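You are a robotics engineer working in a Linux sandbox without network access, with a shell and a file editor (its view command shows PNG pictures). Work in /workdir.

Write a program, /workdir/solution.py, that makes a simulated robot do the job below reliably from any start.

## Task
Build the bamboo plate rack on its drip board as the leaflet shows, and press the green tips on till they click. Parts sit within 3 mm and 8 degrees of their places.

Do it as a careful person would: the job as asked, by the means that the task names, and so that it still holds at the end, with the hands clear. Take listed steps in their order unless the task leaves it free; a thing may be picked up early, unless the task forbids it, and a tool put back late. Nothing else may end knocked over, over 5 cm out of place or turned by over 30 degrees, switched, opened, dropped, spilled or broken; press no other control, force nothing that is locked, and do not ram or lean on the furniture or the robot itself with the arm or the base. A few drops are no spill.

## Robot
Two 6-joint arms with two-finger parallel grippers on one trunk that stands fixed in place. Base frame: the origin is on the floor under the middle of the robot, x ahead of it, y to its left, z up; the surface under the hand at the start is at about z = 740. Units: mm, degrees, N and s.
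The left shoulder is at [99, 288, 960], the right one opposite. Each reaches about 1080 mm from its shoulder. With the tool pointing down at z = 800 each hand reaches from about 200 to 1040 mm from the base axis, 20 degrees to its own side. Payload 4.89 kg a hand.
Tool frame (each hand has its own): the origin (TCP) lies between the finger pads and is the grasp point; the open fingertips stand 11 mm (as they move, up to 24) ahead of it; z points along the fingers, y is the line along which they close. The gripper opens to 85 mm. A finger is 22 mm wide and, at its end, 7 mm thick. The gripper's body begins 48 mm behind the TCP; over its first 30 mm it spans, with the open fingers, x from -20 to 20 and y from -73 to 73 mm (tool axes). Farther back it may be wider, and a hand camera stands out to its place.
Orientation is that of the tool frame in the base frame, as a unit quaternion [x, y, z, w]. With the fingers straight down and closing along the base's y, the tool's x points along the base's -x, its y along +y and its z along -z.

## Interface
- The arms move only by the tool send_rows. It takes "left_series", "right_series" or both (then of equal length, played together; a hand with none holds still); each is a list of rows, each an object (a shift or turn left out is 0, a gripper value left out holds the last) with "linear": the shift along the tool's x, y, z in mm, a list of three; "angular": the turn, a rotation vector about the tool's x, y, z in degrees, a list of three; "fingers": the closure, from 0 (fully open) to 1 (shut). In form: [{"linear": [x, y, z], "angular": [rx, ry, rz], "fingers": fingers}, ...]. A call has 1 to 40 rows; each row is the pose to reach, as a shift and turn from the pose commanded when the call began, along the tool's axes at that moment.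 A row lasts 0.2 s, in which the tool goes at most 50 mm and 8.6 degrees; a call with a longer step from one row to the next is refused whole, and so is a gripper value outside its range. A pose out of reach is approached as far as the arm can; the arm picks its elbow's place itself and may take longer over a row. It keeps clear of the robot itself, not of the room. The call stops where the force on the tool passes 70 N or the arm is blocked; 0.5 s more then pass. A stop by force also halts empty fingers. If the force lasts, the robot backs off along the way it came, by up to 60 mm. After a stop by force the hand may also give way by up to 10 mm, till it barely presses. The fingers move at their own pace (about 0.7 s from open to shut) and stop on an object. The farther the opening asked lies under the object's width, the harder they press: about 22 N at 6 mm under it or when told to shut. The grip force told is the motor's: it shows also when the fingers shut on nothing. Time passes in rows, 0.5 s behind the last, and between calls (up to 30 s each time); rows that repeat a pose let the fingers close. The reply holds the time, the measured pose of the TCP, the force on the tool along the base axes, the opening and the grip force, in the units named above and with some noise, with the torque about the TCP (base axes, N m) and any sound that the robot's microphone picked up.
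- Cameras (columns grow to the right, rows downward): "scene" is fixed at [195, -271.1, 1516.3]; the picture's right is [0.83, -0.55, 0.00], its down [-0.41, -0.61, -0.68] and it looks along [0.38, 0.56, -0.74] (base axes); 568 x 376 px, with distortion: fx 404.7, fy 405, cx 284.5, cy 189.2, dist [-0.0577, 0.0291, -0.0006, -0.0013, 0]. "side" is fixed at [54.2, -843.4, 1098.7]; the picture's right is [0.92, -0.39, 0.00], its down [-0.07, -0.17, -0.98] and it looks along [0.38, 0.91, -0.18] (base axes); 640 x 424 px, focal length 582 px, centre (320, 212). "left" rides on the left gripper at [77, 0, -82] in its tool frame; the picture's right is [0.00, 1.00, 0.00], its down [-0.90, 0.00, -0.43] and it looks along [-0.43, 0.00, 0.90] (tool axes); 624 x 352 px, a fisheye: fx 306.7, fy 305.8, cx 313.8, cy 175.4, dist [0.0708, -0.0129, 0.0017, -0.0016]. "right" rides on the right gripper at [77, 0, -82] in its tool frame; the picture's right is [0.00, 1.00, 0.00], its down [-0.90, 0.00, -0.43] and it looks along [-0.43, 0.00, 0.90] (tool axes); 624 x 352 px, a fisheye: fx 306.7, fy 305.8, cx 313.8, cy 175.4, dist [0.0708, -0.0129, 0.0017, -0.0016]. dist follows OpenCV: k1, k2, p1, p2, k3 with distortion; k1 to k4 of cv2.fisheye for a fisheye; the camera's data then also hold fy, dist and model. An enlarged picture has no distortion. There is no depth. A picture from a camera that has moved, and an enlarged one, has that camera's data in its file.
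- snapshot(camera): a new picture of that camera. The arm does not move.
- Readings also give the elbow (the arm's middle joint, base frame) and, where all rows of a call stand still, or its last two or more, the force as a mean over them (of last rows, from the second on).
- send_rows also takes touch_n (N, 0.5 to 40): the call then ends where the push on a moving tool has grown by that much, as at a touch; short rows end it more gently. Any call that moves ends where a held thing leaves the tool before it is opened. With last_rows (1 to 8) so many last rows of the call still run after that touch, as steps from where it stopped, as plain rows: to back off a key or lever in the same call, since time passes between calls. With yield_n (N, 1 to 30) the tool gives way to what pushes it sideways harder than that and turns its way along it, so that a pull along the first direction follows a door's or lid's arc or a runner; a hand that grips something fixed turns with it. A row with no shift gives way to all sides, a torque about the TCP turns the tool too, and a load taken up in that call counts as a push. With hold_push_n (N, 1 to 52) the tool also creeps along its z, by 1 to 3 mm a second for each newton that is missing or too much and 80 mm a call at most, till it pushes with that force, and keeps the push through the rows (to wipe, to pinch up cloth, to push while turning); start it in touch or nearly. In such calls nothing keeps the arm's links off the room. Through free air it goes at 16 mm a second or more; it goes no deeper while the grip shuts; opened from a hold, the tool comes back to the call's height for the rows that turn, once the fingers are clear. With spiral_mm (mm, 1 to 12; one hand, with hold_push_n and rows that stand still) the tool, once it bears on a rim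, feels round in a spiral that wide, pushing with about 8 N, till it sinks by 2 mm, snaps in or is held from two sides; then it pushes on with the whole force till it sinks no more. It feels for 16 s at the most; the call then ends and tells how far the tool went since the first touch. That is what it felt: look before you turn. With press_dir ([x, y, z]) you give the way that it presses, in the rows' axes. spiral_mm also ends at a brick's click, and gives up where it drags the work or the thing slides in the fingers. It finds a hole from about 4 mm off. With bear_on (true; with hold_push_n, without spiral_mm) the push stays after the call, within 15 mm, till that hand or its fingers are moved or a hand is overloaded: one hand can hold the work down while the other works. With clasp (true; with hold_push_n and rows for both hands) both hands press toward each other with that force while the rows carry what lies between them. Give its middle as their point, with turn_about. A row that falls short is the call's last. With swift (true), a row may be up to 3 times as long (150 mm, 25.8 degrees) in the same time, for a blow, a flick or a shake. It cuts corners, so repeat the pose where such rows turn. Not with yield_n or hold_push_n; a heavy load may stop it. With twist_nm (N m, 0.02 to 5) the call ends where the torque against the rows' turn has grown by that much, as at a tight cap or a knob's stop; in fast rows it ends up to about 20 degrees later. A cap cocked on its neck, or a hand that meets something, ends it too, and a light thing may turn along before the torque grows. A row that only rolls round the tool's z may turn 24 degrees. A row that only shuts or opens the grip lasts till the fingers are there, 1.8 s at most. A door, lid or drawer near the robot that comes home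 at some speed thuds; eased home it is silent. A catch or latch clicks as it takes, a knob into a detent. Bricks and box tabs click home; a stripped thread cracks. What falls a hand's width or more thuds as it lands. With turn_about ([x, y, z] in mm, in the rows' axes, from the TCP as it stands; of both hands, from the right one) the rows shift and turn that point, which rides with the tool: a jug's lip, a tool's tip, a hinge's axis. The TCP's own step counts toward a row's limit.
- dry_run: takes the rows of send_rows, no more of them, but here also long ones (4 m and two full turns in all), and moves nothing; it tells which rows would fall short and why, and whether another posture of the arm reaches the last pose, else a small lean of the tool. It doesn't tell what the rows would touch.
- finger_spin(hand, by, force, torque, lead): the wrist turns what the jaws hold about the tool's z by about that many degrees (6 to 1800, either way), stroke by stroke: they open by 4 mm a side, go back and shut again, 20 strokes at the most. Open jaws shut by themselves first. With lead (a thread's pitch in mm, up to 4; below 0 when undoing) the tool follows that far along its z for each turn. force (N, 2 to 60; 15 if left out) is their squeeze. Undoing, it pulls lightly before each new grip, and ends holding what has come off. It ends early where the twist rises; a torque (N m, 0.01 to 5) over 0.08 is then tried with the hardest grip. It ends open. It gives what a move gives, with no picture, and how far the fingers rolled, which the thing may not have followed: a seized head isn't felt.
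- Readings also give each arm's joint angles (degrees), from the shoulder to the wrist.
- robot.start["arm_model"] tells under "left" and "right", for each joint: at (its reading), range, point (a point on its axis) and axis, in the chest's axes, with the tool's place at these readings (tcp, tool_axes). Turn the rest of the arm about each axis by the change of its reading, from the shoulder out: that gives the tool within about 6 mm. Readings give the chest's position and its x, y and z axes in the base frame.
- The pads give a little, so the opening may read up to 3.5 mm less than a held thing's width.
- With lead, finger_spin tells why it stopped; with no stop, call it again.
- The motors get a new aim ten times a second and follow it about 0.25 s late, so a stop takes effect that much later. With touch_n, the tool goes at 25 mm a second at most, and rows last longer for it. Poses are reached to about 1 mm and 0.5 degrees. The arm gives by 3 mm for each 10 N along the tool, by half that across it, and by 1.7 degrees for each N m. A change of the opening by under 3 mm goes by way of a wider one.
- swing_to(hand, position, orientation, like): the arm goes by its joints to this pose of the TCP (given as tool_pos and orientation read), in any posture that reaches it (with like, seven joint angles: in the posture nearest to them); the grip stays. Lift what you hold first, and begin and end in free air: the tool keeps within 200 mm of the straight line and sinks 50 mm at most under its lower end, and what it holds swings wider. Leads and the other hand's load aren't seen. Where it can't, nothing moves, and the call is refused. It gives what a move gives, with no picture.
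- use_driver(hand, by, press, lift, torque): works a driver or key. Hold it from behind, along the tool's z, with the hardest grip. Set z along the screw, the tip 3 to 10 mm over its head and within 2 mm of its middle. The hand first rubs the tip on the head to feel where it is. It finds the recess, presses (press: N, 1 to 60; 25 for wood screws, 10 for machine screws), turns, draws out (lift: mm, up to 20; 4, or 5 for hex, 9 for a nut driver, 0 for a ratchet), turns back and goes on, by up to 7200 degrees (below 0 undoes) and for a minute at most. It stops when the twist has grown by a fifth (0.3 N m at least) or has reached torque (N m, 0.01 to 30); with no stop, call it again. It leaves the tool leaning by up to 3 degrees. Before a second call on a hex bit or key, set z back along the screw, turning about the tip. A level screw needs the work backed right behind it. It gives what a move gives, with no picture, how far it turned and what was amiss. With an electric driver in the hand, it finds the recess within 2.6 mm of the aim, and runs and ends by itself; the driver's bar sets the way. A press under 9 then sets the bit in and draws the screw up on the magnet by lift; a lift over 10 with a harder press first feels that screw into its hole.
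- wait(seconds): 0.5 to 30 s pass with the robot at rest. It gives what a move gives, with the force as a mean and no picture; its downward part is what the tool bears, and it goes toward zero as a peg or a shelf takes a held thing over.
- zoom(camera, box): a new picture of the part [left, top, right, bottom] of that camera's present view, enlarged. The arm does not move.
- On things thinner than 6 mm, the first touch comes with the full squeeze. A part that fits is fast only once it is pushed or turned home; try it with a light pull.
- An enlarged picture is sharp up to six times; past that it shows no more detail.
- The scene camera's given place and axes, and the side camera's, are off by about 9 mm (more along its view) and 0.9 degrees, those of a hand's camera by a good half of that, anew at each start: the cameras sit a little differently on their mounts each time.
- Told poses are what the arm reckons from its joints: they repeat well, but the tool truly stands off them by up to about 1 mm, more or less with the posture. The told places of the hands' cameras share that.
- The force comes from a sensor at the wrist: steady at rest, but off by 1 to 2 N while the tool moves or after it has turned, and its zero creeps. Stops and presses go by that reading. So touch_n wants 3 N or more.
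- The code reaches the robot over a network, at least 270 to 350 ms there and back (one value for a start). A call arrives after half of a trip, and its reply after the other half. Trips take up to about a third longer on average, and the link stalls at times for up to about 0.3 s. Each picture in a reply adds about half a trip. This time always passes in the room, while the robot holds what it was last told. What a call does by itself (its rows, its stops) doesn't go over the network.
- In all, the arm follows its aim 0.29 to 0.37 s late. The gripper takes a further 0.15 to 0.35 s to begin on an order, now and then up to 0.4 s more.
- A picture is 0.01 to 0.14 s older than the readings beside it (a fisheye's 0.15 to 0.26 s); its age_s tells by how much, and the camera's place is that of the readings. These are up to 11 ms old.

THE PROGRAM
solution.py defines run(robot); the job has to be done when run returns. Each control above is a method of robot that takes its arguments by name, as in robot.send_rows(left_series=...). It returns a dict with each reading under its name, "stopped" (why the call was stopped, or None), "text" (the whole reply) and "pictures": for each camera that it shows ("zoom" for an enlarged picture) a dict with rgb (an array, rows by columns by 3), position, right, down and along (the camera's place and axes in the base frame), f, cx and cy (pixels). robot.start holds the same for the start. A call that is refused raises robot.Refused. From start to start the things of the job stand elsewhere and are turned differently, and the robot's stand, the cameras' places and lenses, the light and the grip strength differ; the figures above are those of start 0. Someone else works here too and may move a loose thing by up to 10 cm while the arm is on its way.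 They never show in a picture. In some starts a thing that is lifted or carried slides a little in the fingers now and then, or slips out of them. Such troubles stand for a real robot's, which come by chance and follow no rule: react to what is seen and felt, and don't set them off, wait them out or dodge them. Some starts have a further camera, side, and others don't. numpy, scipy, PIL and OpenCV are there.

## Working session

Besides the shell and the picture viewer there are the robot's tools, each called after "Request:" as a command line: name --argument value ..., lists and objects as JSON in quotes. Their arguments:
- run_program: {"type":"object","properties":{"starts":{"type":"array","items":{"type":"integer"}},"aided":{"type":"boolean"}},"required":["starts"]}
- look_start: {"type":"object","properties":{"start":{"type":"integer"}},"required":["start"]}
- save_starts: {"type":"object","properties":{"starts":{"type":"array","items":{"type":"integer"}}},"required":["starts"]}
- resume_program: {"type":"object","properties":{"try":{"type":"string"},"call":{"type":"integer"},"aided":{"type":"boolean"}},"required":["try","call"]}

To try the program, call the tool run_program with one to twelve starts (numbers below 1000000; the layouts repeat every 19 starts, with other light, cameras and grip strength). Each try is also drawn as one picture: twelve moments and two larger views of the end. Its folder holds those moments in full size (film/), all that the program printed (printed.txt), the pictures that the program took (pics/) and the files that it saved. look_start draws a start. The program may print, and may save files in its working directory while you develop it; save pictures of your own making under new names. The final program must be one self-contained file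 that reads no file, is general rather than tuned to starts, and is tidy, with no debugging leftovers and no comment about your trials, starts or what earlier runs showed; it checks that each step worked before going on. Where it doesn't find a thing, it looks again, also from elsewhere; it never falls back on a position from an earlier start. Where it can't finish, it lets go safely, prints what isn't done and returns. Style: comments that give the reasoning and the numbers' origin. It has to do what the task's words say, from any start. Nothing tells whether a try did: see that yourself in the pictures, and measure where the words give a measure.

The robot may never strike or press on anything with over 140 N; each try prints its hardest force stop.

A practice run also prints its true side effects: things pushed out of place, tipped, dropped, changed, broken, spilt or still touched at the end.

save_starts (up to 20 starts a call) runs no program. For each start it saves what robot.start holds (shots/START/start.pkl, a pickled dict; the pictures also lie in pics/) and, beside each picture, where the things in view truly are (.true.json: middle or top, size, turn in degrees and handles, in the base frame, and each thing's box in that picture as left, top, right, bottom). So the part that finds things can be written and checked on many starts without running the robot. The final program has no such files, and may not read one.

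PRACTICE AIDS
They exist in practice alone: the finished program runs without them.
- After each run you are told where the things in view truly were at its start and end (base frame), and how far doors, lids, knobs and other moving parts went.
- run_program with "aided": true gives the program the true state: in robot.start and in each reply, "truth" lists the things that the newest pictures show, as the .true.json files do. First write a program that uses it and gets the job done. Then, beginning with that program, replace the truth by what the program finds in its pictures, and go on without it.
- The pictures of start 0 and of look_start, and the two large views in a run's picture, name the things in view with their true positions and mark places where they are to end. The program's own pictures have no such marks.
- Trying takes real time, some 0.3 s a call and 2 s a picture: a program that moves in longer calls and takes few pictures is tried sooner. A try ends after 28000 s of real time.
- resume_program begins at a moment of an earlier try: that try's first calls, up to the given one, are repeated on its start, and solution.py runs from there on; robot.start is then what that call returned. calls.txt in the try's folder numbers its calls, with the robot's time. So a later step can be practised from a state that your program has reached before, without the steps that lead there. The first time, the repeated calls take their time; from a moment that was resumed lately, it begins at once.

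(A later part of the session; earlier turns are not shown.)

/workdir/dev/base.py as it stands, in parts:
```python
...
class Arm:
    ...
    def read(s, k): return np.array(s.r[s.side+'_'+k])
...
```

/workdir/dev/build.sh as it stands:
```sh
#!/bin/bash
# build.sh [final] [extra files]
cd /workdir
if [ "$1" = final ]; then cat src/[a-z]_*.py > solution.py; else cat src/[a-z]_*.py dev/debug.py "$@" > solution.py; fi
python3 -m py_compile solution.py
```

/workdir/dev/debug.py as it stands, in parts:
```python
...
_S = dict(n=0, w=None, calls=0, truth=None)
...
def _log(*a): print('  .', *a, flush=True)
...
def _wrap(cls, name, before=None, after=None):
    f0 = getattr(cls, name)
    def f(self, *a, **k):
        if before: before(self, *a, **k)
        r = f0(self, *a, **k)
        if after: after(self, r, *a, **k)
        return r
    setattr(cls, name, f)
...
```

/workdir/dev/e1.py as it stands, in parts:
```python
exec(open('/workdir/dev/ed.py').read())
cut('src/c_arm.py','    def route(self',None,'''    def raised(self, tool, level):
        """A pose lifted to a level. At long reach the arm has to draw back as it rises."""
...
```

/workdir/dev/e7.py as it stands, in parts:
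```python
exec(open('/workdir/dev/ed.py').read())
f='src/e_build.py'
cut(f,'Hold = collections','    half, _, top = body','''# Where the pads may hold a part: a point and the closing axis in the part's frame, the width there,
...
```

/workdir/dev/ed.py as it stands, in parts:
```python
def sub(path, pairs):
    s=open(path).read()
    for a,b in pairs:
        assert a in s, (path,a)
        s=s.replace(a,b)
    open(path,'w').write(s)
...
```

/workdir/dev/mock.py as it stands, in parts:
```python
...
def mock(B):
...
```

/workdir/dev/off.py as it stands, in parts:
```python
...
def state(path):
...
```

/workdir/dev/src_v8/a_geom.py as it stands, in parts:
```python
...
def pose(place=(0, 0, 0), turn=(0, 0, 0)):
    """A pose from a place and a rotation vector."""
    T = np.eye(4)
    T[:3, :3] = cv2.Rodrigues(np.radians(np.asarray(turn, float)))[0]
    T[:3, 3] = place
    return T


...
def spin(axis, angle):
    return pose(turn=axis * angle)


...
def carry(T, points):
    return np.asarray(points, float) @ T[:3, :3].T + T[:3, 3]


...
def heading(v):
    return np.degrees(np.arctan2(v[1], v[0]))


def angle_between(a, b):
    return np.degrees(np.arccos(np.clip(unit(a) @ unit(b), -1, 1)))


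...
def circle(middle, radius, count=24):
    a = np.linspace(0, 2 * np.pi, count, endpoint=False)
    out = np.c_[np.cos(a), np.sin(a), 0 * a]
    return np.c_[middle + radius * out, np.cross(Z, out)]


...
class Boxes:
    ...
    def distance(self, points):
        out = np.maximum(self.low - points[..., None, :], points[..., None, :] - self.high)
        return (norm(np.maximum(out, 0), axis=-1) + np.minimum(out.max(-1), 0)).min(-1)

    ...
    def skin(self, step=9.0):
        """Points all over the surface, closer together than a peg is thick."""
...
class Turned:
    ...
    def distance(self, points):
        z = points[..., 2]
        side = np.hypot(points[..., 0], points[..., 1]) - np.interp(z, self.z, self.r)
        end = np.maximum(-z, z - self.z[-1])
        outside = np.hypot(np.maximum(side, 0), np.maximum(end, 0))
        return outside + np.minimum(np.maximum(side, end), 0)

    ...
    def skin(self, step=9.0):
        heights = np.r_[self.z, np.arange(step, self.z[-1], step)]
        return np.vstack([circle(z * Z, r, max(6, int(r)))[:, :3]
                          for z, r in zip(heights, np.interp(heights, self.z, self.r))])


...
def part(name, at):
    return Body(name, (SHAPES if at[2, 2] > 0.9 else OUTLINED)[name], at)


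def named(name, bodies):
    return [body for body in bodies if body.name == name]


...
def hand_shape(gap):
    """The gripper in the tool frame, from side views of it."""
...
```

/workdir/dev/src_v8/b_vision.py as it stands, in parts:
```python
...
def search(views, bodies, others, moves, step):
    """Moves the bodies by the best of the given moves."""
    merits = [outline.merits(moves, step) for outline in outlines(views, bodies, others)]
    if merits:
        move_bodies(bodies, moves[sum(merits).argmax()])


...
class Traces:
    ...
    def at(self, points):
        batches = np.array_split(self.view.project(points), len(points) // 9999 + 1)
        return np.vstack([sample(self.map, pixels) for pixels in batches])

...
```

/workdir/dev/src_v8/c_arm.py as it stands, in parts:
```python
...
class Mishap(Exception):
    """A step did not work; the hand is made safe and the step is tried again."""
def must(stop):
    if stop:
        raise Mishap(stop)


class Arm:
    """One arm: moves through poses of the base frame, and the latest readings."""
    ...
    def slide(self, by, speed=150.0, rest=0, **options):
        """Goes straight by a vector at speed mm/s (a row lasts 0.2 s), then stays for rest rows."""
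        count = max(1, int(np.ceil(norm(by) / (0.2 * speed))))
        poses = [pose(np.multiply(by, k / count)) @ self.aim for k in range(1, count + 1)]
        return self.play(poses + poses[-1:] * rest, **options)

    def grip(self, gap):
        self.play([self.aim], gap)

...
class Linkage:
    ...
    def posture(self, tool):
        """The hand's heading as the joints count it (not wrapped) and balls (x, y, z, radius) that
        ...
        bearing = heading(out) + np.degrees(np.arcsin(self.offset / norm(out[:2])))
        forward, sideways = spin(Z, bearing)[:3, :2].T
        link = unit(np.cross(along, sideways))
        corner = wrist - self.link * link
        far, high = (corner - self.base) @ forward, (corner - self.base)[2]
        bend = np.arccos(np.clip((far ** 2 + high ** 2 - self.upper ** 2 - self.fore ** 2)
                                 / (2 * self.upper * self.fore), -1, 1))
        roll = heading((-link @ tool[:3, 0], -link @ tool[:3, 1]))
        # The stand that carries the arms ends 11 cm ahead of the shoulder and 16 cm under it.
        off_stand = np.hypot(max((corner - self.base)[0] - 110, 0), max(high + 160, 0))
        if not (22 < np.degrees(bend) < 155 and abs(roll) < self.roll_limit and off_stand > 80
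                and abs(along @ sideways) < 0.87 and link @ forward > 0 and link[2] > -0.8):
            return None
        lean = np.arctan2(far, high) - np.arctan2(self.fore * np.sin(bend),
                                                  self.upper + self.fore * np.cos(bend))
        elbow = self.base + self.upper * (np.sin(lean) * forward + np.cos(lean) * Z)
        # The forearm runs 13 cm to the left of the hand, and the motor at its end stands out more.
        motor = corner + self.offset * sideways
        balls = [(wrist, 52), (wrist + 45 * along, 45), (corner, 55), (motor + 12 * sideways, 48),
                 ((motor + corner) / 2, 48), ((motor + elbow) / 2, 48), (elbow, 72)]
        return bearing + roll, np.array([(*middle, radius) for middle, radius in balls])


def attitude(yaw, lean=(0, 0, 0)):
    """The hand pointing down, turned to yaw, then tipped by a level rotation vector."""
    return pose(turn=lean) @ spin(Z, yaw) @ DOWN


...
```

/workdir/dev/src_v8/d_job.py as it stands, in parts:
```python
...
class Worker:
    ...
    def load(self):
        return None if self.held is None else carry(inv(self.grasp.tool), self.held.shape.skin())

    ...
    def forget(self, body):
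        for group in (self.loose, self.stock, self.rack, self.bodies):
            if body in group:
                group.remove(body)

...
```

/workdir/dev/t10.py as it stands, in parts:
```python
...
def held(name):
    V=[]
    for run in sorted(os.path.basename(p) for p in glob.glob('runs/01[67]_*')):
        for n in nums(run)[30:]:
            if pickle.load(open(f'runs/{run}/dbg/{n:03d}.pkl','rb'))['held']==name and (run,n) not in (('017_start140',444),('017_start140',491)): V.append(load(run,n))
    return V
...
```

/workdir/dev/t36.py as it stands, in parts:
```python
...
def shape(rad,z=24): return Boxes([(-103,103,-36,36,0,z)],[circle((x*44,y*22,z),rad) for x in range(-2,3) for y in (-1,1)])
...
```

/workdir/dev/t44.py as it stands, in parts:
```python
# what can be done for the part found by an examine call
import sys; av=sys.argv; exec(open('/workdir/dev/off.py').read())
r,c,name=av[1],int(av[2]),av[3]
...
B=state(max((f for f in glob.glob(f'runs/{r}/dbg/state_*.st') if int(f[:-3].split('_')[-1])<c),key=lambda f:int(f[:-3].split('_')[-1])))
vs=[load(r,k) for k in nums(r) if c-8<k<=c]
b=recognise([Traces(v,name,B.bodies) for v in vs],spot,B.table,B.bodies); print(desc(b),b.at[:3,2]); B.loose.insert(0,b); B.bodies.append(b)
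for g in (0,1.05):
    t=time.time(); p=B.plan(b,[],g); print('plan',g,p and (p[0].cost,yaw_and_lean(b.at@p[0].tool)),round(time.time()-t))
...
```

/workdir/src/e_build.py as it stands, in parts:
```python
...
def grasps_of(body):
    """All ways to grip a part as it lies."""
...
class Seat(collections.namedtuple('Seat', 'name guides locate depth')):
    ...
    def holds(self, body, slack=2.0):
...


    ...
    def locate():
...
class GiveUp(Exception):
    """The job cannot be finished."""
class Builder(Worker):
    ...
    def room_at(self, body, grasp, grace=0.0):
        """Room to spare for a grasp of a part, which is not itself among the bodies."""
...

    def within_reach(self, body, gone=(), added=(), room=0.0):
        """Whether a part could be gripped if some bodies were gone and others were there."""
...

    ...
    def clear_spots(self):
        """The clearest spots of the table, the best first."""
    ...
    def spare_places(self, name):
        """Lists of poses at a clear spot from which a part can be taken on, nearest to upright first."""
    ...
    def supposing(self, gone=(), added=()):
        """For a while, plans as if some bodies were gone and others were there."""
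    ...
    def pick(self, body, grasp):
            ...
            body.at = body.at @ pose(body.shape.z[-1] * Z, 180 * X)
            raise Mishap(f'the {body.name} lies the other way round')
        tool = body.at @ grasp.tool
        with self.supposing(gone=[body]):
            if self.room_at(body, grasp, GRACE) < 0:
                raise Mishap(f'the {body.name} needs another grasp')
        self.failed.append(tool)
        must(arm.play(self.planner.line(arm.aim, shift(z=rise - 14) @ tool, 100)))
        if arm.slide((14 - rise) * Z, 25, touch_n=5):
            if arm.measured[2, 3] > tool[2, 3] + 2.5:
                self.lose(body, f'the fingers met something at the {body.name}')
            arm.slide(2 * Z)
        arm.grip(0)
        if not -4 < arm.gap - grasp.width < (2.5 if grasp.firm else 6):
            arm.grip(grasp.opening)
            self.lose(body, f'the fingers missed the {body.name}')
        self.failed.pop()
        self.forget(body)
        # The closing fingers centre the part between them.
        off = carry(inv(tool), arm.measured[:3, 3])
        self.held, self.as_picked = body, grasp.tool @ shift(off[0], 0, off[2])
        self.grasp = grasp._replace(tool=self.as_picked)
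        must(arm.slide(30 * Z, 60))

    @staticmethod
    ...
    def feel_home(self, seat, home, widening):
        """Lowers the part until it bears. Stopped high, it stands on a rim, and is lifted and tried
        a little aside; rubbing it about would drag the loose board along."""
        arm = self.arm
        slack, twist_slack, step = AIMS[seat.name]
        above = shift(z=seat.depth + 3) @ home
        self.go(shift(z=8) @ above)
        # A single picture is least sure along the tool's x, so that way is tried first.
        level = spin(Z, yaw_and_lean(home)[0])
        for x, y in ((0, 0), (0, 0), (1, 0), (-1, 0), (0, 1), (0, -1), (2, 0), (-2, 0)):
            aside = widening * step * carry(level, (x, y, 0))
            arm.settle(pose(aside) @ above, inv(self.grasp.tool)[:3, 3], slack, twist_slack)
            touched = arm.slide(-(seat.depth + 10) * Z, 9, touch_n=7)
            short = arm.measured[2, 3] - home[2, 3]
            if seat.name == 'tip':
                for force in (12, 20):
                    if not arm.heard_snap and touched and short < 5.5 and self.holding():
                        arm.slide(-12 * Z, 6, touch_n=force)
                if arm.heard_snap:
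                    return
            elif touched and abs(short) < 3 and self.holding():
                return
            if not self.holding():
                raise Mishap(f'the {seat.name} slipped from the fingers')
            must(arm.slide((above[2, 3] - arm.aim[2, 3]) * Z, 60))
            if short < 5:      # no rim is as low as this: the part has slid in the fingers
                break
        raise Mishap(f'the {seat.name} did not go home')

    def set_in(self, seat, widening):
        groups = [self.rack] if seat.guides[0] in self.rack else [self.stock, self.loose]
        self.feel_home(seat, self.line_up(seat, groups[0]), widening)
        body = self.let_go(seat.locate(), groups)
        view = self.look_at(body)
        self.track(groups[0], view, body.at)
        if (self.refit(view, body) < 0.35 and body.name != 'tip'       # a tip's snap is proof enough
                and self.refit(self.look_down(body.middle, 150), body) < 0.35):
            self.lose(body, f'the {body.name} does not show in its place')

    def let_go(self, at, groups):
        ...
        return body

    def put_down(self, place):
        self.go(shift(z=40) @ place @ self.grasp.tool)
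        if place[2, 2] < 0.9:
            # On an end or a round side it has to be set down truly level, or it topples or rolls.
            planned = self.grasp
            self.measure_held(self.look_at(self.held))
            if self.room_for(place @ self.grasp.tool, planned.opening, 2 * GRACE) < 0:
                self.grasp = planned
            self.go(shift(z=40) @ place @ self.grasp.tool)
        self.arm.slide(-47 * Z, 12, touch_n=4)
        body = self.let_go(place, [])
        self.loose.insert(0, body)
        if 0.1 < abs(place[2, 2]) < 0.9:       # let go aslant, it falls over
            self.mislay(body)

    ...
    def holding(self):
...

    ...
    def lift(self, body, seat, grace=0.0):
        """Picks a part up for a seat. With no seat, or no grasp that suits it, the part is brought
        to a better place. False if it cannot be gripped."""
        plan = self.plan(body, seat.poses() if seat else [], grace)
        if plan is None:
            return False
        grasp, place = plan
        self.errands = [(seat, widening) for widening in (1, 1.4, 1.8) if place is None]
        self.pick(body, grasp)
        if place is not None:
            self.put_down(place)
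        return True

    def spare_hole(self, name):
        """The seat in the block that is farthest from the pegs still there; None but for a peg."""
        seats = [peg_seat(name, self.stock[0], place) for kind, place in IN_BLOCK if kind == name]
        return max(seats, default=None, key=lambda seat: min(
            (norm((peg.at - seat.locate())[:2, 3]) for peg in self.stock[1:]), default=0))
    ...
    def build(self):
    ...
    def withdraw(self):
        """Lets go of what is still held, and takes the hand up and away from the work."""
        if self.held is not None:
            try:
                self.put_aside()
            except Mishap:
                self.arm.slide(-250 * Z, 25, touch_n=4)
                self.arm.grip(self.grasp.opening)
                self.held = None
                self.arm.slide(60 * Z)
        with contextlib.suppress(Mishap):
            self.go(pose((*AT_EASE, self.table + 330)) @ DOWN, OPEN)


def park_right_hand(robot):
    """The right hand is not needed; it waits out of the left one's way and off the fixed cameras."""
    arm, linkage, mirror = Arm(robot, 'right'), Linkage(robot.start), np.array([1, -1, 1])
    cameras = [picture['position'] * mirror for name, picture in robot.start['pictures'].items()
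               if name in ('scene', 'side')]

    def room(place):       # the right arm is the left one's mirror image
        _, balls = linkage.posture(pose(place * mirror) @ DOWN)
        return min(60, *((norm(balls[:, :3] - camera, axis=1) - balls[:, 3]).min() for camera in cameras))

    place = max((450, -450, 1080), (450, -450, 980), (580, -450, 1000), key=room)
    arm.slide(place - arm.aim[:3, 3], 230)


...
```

```bash
cd /workdir && export OMP_NUM_THREADS=1; for r in 020_start176 024_start2133; do grep -m1 -B3 "stops so far" runs/$r/log.txt | grep -v "fit v" | tail -2 | cut -c1-200; done; grep -m1 "examine short" runs/026_start3017/log.txt; cat > dev/t46.py <<'E'
import sys; av=sys.argv; src=open('/workdir/dev/t44.py').read(); exec(src[:src.index('for g in')])
v=vs[-1]; print([(x.name[:5],round(float(min(norm(x.middle-o.middle) for o in v.bodies)))) for x in B.bodies if min(norm(x.middle-o.middle) for o in v.bodies)>2])
print([(x.name[:5],x.middle) for x in v.bodies if min(norm(x.middle-o.middle) for o in B.bodies)>2])
G=grasps_of(b)
with B.supposing(gone=[b]):
    ok=[(g.cost,round(B.room_at(b,g),1),round(angle_between((b.at@g.tool)[:3,2],-Z)),round(g.tool[2,3])) for g in G if g.cost<62 and B.room_at(b,g)>=0]
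    print(len(G),len(ok),[tuple(map(float,o)) for o in sorted(ok)[:8]]); print([len(p) for p in B.spare_places(name)],[s[:2] for s in B.clear_spots()])
E
time python3 dev/t46.py 026_start3017 $(grep -m1 -oP "examine short.*call \K[0-9]+" runs/026_start3017/log.txt) 'short peg'; sed -n '/^def resting_poses/,/^def /p' src/*.py | head -24
```

```text
  . TRUTH new cross bar [486.0, 440.0, 762.0] -54.0 0
  . c58 t116.7 n1  p [480.7, 436.5, 782.8] y-144.18 F [-0.1, 0.2, -0.7] gap 65.2 the left forearm leant on something, up to 76 N | hardest press of base, trunk or arm so far: 74 N | stops so far: 1 | 
  . c36 t84.0 n6 {'touch_n': 5} p [479.6, 437.2, 770.3] y-144.18 F [0.3, -0.1, 0.1] gap 71.2 the left forearm leant on something, up to 46 N | hardest press of base, trunk or arm so far: 45 N
  . c37 t85.8 n1  p [479.5, 436.8, 771.4] y-144.30 F [0.2, 0.0, -0.4] gap 65.2 the left forearm leant on something, up to 75 N | hardest press of base, trunk or arm so far: 75 N | stops so far: 1 | st
  . examine short peg [674.1, 261.7, 754.9] call 202 False
def resting_poses(name):
    """The poses in which a part can lie on a level surface, in groups: upright, a quarter turn
    of the gripping hand from that, and two such turns from it. A peg cannot stand by itself;
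    held from its end, it is let go as flat as the hand can lean."""
    quarter = [90 * Y, -90 * Y]
    if name in HOLES:
        groups = [[0 * X], quarter, [90 * X, -90 * X, 180 * X]]
    elif name in TENON:
        groups = [quarter, [60 * Y, -60 * Y, 54 * Y, -54 * Y]]
    else:
        groups = [[0 * X], quarter, [180 * Y]]
    low, high = SHAPES[name].bounds
    return [[pose(abs(pose(turn=turn)[2, :3]) @ (high - low) / 2 * Z, turn) @ pose(-(low + high) / 2)
             for turn in group] for group in groups]


def board_set(at):Traceback (most recent call last):
  File "/workdir/dev/t46.py", line 1, in <module>
    import sys; av=sys.argv; src=open('/workdir/dev/t44.py').read(); exec(src[:src.index('for g in')])
                                                                     ~~~~^^^^^^^^^^^^^^^^^^^^^^^^^^^^^
  File "<string>", line 7, in <module>
  File "<string>", line 30, in desc
AttributeError: 'NoneType' object has no attribute 'name'

real	0m9.363s
user	0m8.371s
sys	0m0.777s
```

```bash
cd /workdir; grep -c "leant\|hardest press" runs/*/log.txt | grep -v ":0"; grep -m1 -B5 "leant" runs/024_start2133/log.txt | grep -v "fit v" | cut -c1-330; grep -m2 "leant" runs/024_start2133/log.txt | tail -1 | cut -c190-500; head -4 runs/024_start2133/log.txt | cut -c1-200; for r in runs/*/; do n=${r##*start}; n=${n%/}; [ $((n%19)) = 5 ] && [ -f $r/log.txt ] && echo $r $(grep -m1 "plan cross bar(48" $r/log.txt | cut -c18-120); done; sed -n '/def map_room/,/def [a-z_]*(self/p' src/d_job.py | head -40
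```

```text
runs/020_start176/log.txt:356
runs/024_start2133/log.txt:342
  . survey [] ['long rail(544.3,246.5,739.3|-89.7 t0.0)', 'long rail(435.4,-32.3,739.3|-99.0 t0.0)', 'cross bar(485.6,439.7,739.3|125.6 t0.0)', 'cross bar(748.1,481.5,739.3|142.7 t0.0)', 'tip(703.4,-11.6,739.3|0.0 t0.0)', 'tip(467.9,112.0,739.3|0.0 t0.0)', 'tip(441.0,352.5,739.3|-0.0 t0.0)', 'spoon pot(464.9,257.7,739.3|0.0 t0.0
== cross bar call 31 t=67.4
  . plan cross bar(485.6,439.7,739.3|125.6 t0.0) w65.4 cost 28 yaw -144 lean [ 35. -49.] at [ 0.   6.9 29.7] to seat
  . c36 t84.0 n6 {'touch_n': 5} p [479.6, 437.2, 770.3] y-144.18 F [0.3, -0.1, 0.1] gap 71.2 the left forearm leant on something, up to 46 N | hardest press of base, trunk or arm so far: 45 N
far: 1 | stopped in row 1 (left hand): the arm was blocked (forearm on something outside); the commanded pose is now the measured one
  . fit v4 mat(625.7,226.1,740.0|-0.4 t0.0) x1 agree 0.89 moved [2.18 0.81 0.  ] [ 0.    0.   -0.44]
  . fit v4 leaflet(812.9,153.6,742.0|0.3 t60.0) x1 agree 1.00 moved [1.55 1.55 0.  ] [-0.   -0.    0.73]
  . room True ('wall', np.float64(327.0))
  . calib True [-0.26 -2.18 -1.27] [-0.12  0.31 -0.07] table 739.31
runs/019_start157/ r(485.5,440.7,740.2|125.8 t0.0) w65.4 cost 28 yaw -144 lean [ 35. -49.] at [ 0. 6.9 29.7] to seat
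runs/020_start176/ r(483.9,440.4,738.9|125.8 t0.0) w65.4 cost 28 yaw -144 lean [ 35. -49.] at [-0. 6.9 29.7] to seat
runs/022_start2000/ r(485.0,440.3,739.8|125.9 t0.0) w65.4 cost 28 yaw -144 lean [ 35. -49.] at [ 0. 6.9 29.7] to seat
runs/024_start2133/ r(485.6,439.7,739.3|125.6 t0.0) w65.4 cost 28 yaw -144 lean [ 35. -49.] at [ 0. 6.9 29.7] to seat
    def map_room(self, view):
        """Finds the mat, the leaflet and the table's edges in a wide view; False if it cannot."""
        masks = surfaces(view)
        at, contrast = find_slab(view, masks['mat'] | masks['white'], self.table, (348, 598, 0),
                                 span(12, 1.5), lambda p: norm((p - view.eye)[..., :2], axis=-1) < 330)
        if contrast < 0.25:
            return False
        mat = Body('mat', MAT, at)
        fit_on_table(view, [mat], [], reach=12)
        at, contrast = find_slab(
            view, masks['white'], self.table, (24, 428, 2), heading(mat.at[:3, 0]) + span(16, 2),
            lambda p: (abs(carry(inv(mat.at), p) - (210, 0, 0)) < 150).all(-1), open_end=True)
        if contrast < 0.4:
            return False
        leaflet = Body('leaflet', LEAFLET, at @ shift(-12) @ LEAFLET_LEAN)
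        fit_on_table(view, [leaflet], [], reach=6)
        # The side wall rises where the strip of bare table beside the mat ends.
        ys = np.arange(305.0, 700, 2)
        strip = view.project(carry(mat.at, np.stack(np.meshgrid(span(170, 10), ys, [0]), -1)[:, :, 0]))
        bare = sample(masks['table'].astype(np.float32), strip).mean(1)
        wall = ys[np.argmax(bare < 0.3)] if (bare < 0.3).any() else ys[-1]
        room = Boxes([(-450, 400, -1500, wall, -60, -1.5),        # the table
                      (-1500, 600, wall, wall + 300, -60, 1200),  # the side wall
                      (390, 700, -1500, 1000, -60, 1200),         # the wall behind the table
                      (-175, 175, -1000, -440, 0, 102),           # the things on the next mat,
                      (-128, 128, -440, -346, 0, 102),            # its row of jars
                      (175, 390, -1000, -400, 0, 270)])           # and its leaflet
        self.mat = mat.at
        self.bodies[:] = [Body('room', room, mat.at), leaflet]
        return True

    def in_work_area(self, point):
```

```bash
cd /workdir && export OMP_NUM_THREADS=1; cat > dev/t47.py <<'E'
exec(open('/workdir/dev/off.py').read()); np.set_printoptions(precision=0)
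import re
for r in ('019_start157','020_start176','022_start2000','024_start2133'):
    L=open(f'runs/{r}/log.txt').read(); m=re.search(r'p (\[4[78][^\]]*\]) y(-14[0-9.]*)',L); B=state(sorted(glob.glob(f'runs/{r}/dbg/state_*.st'))[0])
    T=pose(eval(m[1]))@attitude(float(m[2]),(35,-49,0)); p=B.planner.linkage.posture(T)
    print(r,m[1],'base',B.planner.linkage.base,'wall y',carry(B.mat,(-400,B.bodies[0].shape.low[1][1],0))[1].round(),round(heading(B.mat[:3,0]),1),p and (B.bodies[0].distance(p[1][:,:3],300.)-p[1][:,3]))
print(p[1])
E
python3 dev/t47.py; ls runs/024_start2133/film | head -4 | tr '\n' ' '; ls runs/020_start176/film | head -4 | tr '\n' ' '; ls runs/025_start3007/film | head -5 | tr '\n' ' '; python3 - <<'E'
import cv2,numpy as np,glob
a=cv2.imread('/workdir/runs/024_start2133/pics/000_scene.png'); b=cv2.imread(glob.glob('/workdir/runs/025_start3007/film/11*')[0])
cv2.imwrite('/tmp/w.png',np.hstack([a,b]))
E
```

```text
019_start157 [479.5, 436.4, 769.7] base [ 60. 420. 960.] wall y 557.0 0.0 [99. 84. 12. 19. 19. 56. 20.]
020_start176 [480.0, 436.9, 770.0] base [ 60. 420. 960.] wall y 558.0 -0.1 [101.  85.  14.  21.  21.  57.  21.]
022_start2000 [479.0, 435.8, 769.8] base [ 60. 420. 960.] wall y 559.0 -0.0 [100.  84.  13.  20.  20.  59.  23.]
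024_start2133 [479.6, 437.2, 770.3] base [ 60. 420. 960.] wall y 557.0 -0.2 [101.  85.  14.  21.  21.  55.  18.]
[[ 309.  315.  891.   52.]
 [ 340.  338.  868.   45.]
 [ 254.  309.  807.   55.]
 [ 237.  453.  807.   48.]
 [ 246.  375.  807.   48.]
 [ 340.  454.  974.   48.]
 [ 442.  466. 1141.   72.]]
00_0s.png 01_36s.png 02_84s.png 03_129s.png 00_0s.png 01_34s.png 02_89s.png 03_138s.png 00_0s.png 01_35s.png 02_65s.png 03_111s.png 04_141s.png Traceback (most recent call last):
  File "<stdin>", line 3, in <module>
    return _nx.concatenate(arrs, 1, dtype=dtype, casting=casting)
           ~~~~~~~~~~~~~~~^^^^^^^^^^^^^^^^^^^^^^^^^^^^^^^^^^^^^^^
ValueError: all the input array dimensions except for the concatenation axis must match exactly, but along dimension 0, the array at index 0 has size 376 and the array at index 1 has size 400
```

View /tmp/w.png

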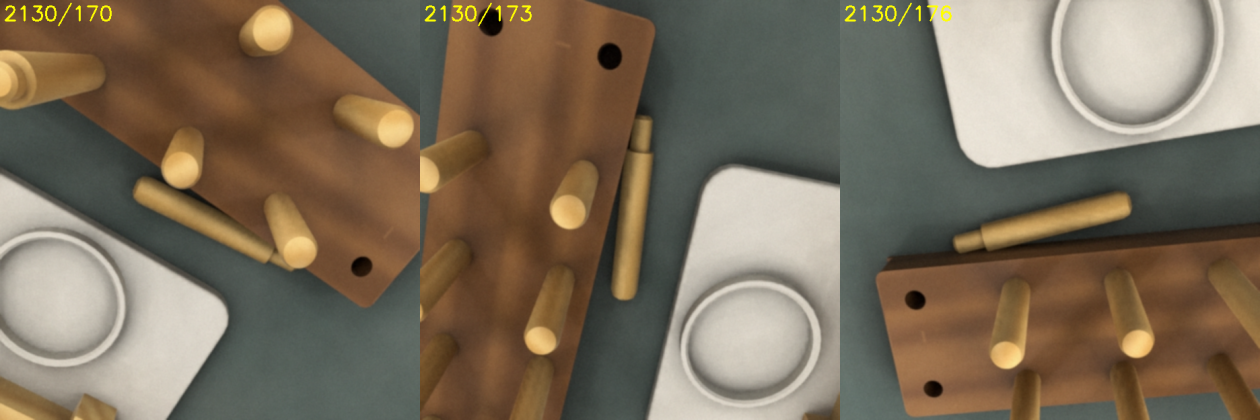

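View /workdir/runs/024_start2133/film/02_84s.png

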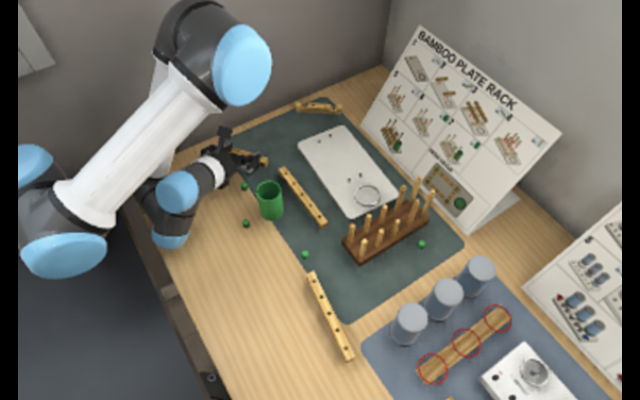

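```bash
cd /workdir && cat > dev/t48.py <<'E'
import cv2,json,glob,numpy as np
ims=[]
fs=[f'runs/{r}/pics/000_scene.json' for r in ('020_start176','024_start2133','019_start157','022_start2000')]+sorted(glob.glob('runs/02[56]*/pics/000_scene.json'))
for f in fs:
    j=json.load(open(f)); im=cv2.imread(f[:-4]+'png'); R=np.array([j['right'],j['down'],j['along']])
    K=np.array([[j['f'],0,j['cx']],[0,j.get('fy',j['f']),j['cy']],[0,0,1.]])
    def px(p):
        q=(np.array(p,float)-j['position'])@R.T
        return cv2.projectPoints(q,np.zeros(3),np.zeros(3),K,np.array(j.get('dist',[0]*5),float))[0][:,0]
    c=px([(150,330,800)])[0]
    if not(30<c[0]<im.shape[1]-30 and 30<c[1]<im.shape[0]-30): continue
    im=cv2.resize(cv2.convertScaleAbs(im,alpha=1.5),None,fx=2,fy=2)
    for x,col in ((170,(0,0,255)),(220,(0,255,0))):
        for p in px([(x,y,800) for y in range(150,560,40)]): cv2.circle(im,tuple((2*p).astype(int)),2,col,-1)
    x0,y0=int(np.clip(2*c[0]-150,0,im.shape[1]-300)),int(np.clip(2*c[1]-150,0,im.shape[0]-300)); im=im[y0:y0+300,x0:x0+300].copy()
    cv2.putText(im,f.split('start')[1].split('/')[0]+' cam x %d'%j['position'][0],(3,15),0,.5,(0,255,255),1); ims.append(im)
cv2.imwrite('/tmp/w.png',np.vstack([np.hstack(ims[:4]),np.hstack(ims[4:8])]))
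E
python3 dev/t48.py
```

```text
(no output)
```

View /tmp/w.png

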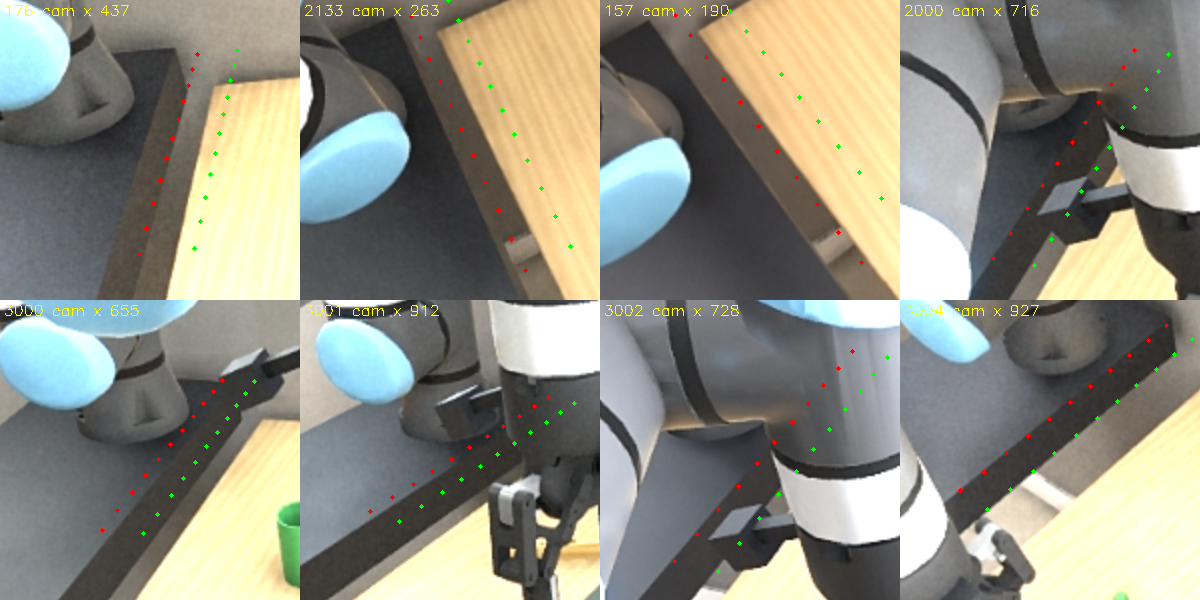

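```bash
cd /workdir && export OMP_NUM_THREADS=1 && python3 - <<'E'
exec(open('dev/ed.py').read())
sub('src/c_arm.py',[
('''        # The stand that carries the arms ends 11 cm ahead of the shoulder and 16 cm under it.
        off_stand = np.hypot(max((corner - self.base)[0] - 110, 0), max(high + 160, 0))
''','''        # The forearm runs 13 cm to the left of the hand and ends in a motor, 68 in radius.
        motor = corner + self.offset * sideways
        # The stand that carries the arms ends 11 cm ahead of the shoulder and 16 cm under it.
        off_stand = np.hypot(max(min(corner[0], motor[0]) - self.base[0] - 110, 0), max(high + 160, 0))
'''),
('''        # The forearm runs 13 cm to the left of the hand, and the motor at its end stands out more.
        motor = corner + self.offset * sideways
        balls''','''        balls'''),
('(motor + 12 * sideways, 48),\n                 ((motor + corner) / 2, 48),','(motor + 12 * sideways, 48),\n                 (motor - 8 * sideways, 68), ((motor + corner) / 2, 48),'),
('((motor + elbow) / 2, 48), (elbow, 72)]','((motor + elbow) / 2, 48),\n                 (elbow, 72)]'),
])
sub('src/e_build.py',[
('''        self.arm.slide(-47 * Z, 12, touch_n=4)
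''','''        # The fingertips stay off the table, even if the part has slid up between them.
        free = carry(self.arm.aim, hand_shape(self.arm.gap).skin())[:, 2].min() - self.table - 1.5
        self.arm.slide(-min(47, free) * Z, 12, touch_n=4)
'''),
('arm.slide((14 - rise) * Z, 25, touch_n=5)','arm.slide((14 - rise) * Z, 16, touch_n=5)'),
('self.arm.slide(-250 * Z, 25, touch_n=4)','self.arm.slide(-250 * Z, 9, touch_n=4)'),
('''        self.grasp = grasp._replace(tool=self.as_picked)
        must(arm.slide(30 * Z, 60))
''','''        self.grasp = grasp._replace(tool=self.as_picked)
'''),
('''                for force in (12, 20):
                    if not arm.heard_snap and touched and short < 5.5 and self.holding():
                        arm.slide(-12 * Z, 6, touch_n=force)
                if arm.heard_snap:
                    return
''','''                if arm.heard_snap or touched and short < 5.5 and self.press_tip():
                    return
'''),
('''    def set_in(self, seat, widening):
''','''    def press_tip(self):
        """Presses the held tip down, harder if need be; True at its snap."""
        for force in (12, 20):
            if self.holding() and not self.arm.heard_snap:
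                self.arm.slide(-12 * Z, 6, touch_n=force)
        return self.arm.heard_snap

    def set_in(self, seat, widening):
'''),
('''        self.pick(body, grasp)
        if place is not None:
''','''        self.pick(body, grasp)
        # A tip that has fallen onto its peg is pressed on there, for it could draw the peg out with it.
        # If it is home and bears the press without a snap, that has come already.
        if seat and body.name == 'tip' and seat.holds(body, 9) and (self.press_tip() or seat.holds(body, 3)):
            self.let_go(seat.locate(), [self.rack])
            return True
        must(self.arm.slide(30 * Z, 60))
        if place is not None:
'''),
])
E
dev/build.sh; python3 dev/lint.py | grep -v "unused local"; dev/build.sh final
nohup python3 dev/mock5.py 5,1,3,4,18 0 2 2 > /tmp/reg/m5.txt 2>&1 &
timeout 300 python3 dev/t46.py 026_start3017 $(grep -m1 -oP "examine short.*call \K[0-9]+(?= short)" runs/026_start3017/log.txt) 'short peg' 2>&1 | cut -c1-400; timeout 280 python3 dev/mock5.py 0,2,6,7,8,9 0 1 2 | cut -c1-120 | paste - - -; cut -c1-160 /tmp/reg/m5.txt
```

```text
unused globals {'run'}
unused attrs []
undefined self attrs {'locate'}
2134 lines; >100: 60 >110: 0
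short peg(676.6,254.2,756.6|179.1 t90.0) [0.02 1.   0.  ]
[('room', 589), ('short', 38)]
[('room', array([ 598.  , -355.79,  709.15]))]
2560 0 []
[4, 2, 8, 2, 8, 4, 16, 4] [array([488.73, 329.32]), array([413.75, 344.4 ]), array([383.43,  44.44]), array([533.67, 269.28])]
0 0 ok 41s 	2 0 ok 44s 	6 0 ok 52s 
7 0 ok 42s 	8 0 ok 54s 	
5 0 ok 57s {'put down cross bar': 2}
5 1 ok 52s {'put down cross bar': 1}
1 0 ok 118s {'drawn long rail': 1, 'put down long rail': 1}
```

```bash
cd /workdir && export OMP_NUM_THREADS=1; cat > dev/t46.py <<'E'
import sys; av=sys.argv; src=open('/workdir/dev/t44.py').read(); exec(src[:src.index('for g in')])
v=vs[-1]
for x in B.bodies[1:]:
    if x is not b and min(norm(x.middle-o.middle) for o in v.bodies)>5: B.forget(x)
G=grasps_of(b); print([x.at[:2,3].round() for x in named('short peg',B.rack)])
for gone in ([],named('short peg',B.rack)):
  with B.supposing(gone=[b,*gone]):
    ok=[(g.cost,round(r,1),round(angle_between((b.at@g.tool)[:3,2],-Z)),round(g.tool[2,3])) for g in G if (r:=B.room_at(b,g))>=0]
    print(len(ok),[tuple(map(float,o)) for o in sorted(ok)[:3]+sorted(ok,key=lambda o:-o[1])[:3]])
E
python3 dev/t46.py 026_start3017 $(grep -m1 -oP "examine short.*call \K[0-9]+(?= short)" runs/026_start3017/log.txt) 'short peg' 2>&1 | cut -c1-300; grep -A14 "DROP short" runs/026_start3017/log.txt | grep -v "fit v" | cut -c1-100 | head -5;  grep -m1 -A8 "peg hangs" runs/026_start3017/log.txt | grep -v "fit v" | cut -c1-130; cut -c1-160 /tmp/reg/m5.txt | tail -n +4
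```

```text
short peg(676.6,254.2,756.6|179.1 t90.0) [0.02 1.   0.  ]
[array([731., 306.]), array([726., 268.]), array([723., 231.]), array([647., 316.]), array([643., 278.])]
0 []
85 [(40.4375, 0.4, 0.0, 21.0), (40.4375, 0.4, 0.0, 21.0), (40.4375, 0.4, 0.0, 21.0), (109.4375, 2.7, 31.0, 17.0), (111.8375, 2.7, 39.0, 14.0), (113.9375, 2.7, 31.0, 17.0)]
  . DROP short peg [682.3 266.7 874.2] call 179
  . c180 t368.8 n1  p [682.3, 266.6, 874.5] y-63.18 F [0.1, -0.2, -0.3] gap 0.0 
== short peg call 180 t=368.8
Trying again: the short peg hangs askew in the fingers
== short peg call 190 t=392.2
  . hunt ('short peg', [array([744.07, 239.98, 832.48])]) call 190
  . examine short peg [674.1, 261.7, 754.9] call 202 False
  . examine short peg [700.8, 273.8, 754.9] call 214 False
  . examine short peg [701.4, 265.0, 754.9] call 247 False
  . plan short peg(626.6,-3.7,749.9|-14.2 t0.0) w12 cost 0 yaw -44 lean [ 0. -0.] at [-0.  0. 62.] to seat
  . c274 t567.8 n17 {'touch_n': 5} p [626.0, -4.0, 812.2] y-44.31 F [-0.4, 0.2, 0.3] gap 24.0 
1 1 ok 119s {'drawn long rail': 1, 'put down long rail': 1}
3 0 ok 50s {'put down tip': 1}
```

```bash
cd /workdir && export OMP_NUM_THREADS=1 && grep -n "press_tip\|motor" src/*.py | cut -c1-140; cut -c1-160 /tmp/reg/m5.txt; pgrep -fa mock; sed -n '/def make_way/,/def fetch/p' src/e_build.py
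```

```text
src/c_arm.py:126:        # The forearm runs 13 cm to the left of the hand and ends in a motor, 68 in radius.
src/c_arm.py:127:        motor = corner + self.offset * sideways
src/c_arm.py:129:        off_stand = np.hypot(max(min(corner[0], motor[0]) - self.base[0] - 110, 0), max(high + 160, 0))
src/c_arm.py:136:        balls = [(wrist, 52), (wrist + 45 * along, 45), (corner, 55), (motor + 12 * sideways, 48),
src/c_arm.py:137:                 (motor - 8 * sideways, 68), ((motor + corner) / 2, 48), ((motor + elbow) / 2, 48),
src/e_build.py:481:                if arm.heard_snap or touched and short < 5.5 and self.press_tip():
src/e_build.py:492:    def press_tip(self):
src/e_build.py:575:        if seat and body.name == 'tip' and seat.holds(body, 9) and (self.press_tip() or seat.holds(body, 3)):
5 0 ok 57s {'put down cross bar': 2}
5 1 ok 52s {'put down cross bar': 1}
1 0 ok 118s {'drawn long rail': 1, 'put down long rail': 1}
1 1 ok 119s {'drawn long rail': 1, 'put down long rail': 1}
3 0 ok 50s {'put down tip': 1}
3 1 ok 80s {'put down tip': 1}
4 0 ok 52s {'put down cross bar': 1}
4 1 ok 46s {'put down cross bar': 1}
18 0 ok 49s {'put down cross bar': 1}
18 1 ok 38s {'put down cross bar': 1}
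    def make_way(self, body):
        """Takes away one of the parts that keep the hand from a part; False if that is of no use.
        A peg can be drawn out of the rack again until it has its tip, and waits in the block."""
        capped = [seat.guides[0] for seat in tip_seats(self.rack) if self.is_filled(seat)]
        gone = [other for other in self.loose + self.rack if other not in (body, *capped, *self.stock)
                and (other in self.loose or other.name in TENON)]
        if not self.within_reach(body, gone, room=3):
            return False
        for other in sorted(gone, key=lambda other: -norm(other.middle - body.middle)):
            if self.within_reach(body, set(gone) - {other}, room=3):
                gone.remove(other)
        return any(self.lift(other, self.spare_hole(other.name)) for other in gone)

    def fetch(self, bodies, seat):
```

```bash
cd /workdir && export OMP_NUM_THREADS=1 && python3 - <<'E'
exec(open('dev/ed.py').read())
sub('src/e_build.py',[
('''        if not self.within_reach(body, gone, room=3):
            return False
''','''        room = next((room for room in (3, 1.5, 0) if self.within_reach(body, gone, room=room)), None)
        if room is None:
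            return False
'''),
('set(gone) - {other}, room=3)','set(gone) - {other}, room=room)')])
E
cat > dev/mock7.py <<'E'
# the peg of 026_3017
import sys; sys.argv=sys.argv[:1]; exec(open('/workdir/dev/mock2.py').read())
r='026_start3017'; B=state(sorted(glob.glob(f'runs/{r}/dbg/state_09_*.st'))[-1])
for x in named('short peg',B.loose): B.forget(x)
b=part('short peg',pose((676.6,254.2,756.6),88.9*Z)@spin(Y,90)); B.loose.insert(0,b); B.bodies.append(b)
mock(B); t=time.time(); B.build(); print(len(B.rack),time.time()-t)
E
cat > dev/tipdrop.py <<'E'

# dev, in aided runs only: lets one tip fall onto its spigot, and caps the real time
import time as _time
_T = dict(t0=_time.time(), n=0)
_settle0 = Arm.settle
def _settle(self, *a):
    _settle0(self, *a); w = _S['w']
    if 'truth' in self.robot.start and w.held.name == 'tip':
        _T['n'] += 1; r = np.random.default_rng(int(w.table * 1e4))
        if _T['n'] == r.integers(1, 7):
            self.slide(np.array([*r.normal(size=2) * .7, r.uniform(0, 6)]), rest=2); self.grip(27); self.slide(30 * Z); self.grip(0)
            _log('DROP tip', self.aim[:3, 3], 'call', _S['calls']); raise Mishap('dropped tip')
Arm.settle = _settle
def _cap(s, seat):
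    if 'truth' in s.arm.robot.start and _time.time() - _T['t0'] > 3300: raise GiveUp('dev time cap')
_wrap(Builder, 'advance', before=_cap)
E
dev/build.sh; python3 dev/lint.py | grep -v "unused local"; dev/build.sh final
(timeout 560 python3 dev/mock5.py 9,10,11,12,13,14,15,16,17,5 2 3 2 > /tmp/reg/m5.txt 2>&1 & timeout 560 sh -c "python3 dev/mock7.py; python3 dev/mock3.py 0 14" > /tmp/reg/m2.txt 2>&1; wait); cut -c1-70 /tmp/reg/m5.txt | paste - - -; cut -c1-60 /tmp/reg/m2.txt | sed 's/(.*//' | paste - - - - -
```

```text
unused globals {'run'}
unused attrs []
undefined self attrs {'locate'}
2135 lines; >100: 61 >110: 0
9 2 ok 57s 	10 2 ok 42s 	11 2 ok 42s 
12 2 ok 43s 	13 2 ok 38s 	14 2 ok 37s 
15 2 ok 38s 	16 2 ok 28s 	17 2 ok 46s 
5 2 ok 42s 		
back short peg	back short peg	put down short peg	25 259.2730541229248	0 ok long rail
1 ok cross bar	2 ok long rail	3 ok long rail	4 ok long rail	5 ok long rail
6 ok cross bar	7 ok long rail	8 ok long rail	9 ok cross bar	10 ok long rail
11 ok cross bar	12 ok long rail	13 ok long rail		
```

```bash
cd /workdir && mkdir -p dev/src_v9 && cp src/*.py dev/src_v9/ && dev/build.sh dev/tipdrop.py
```

```text
(no output)
```

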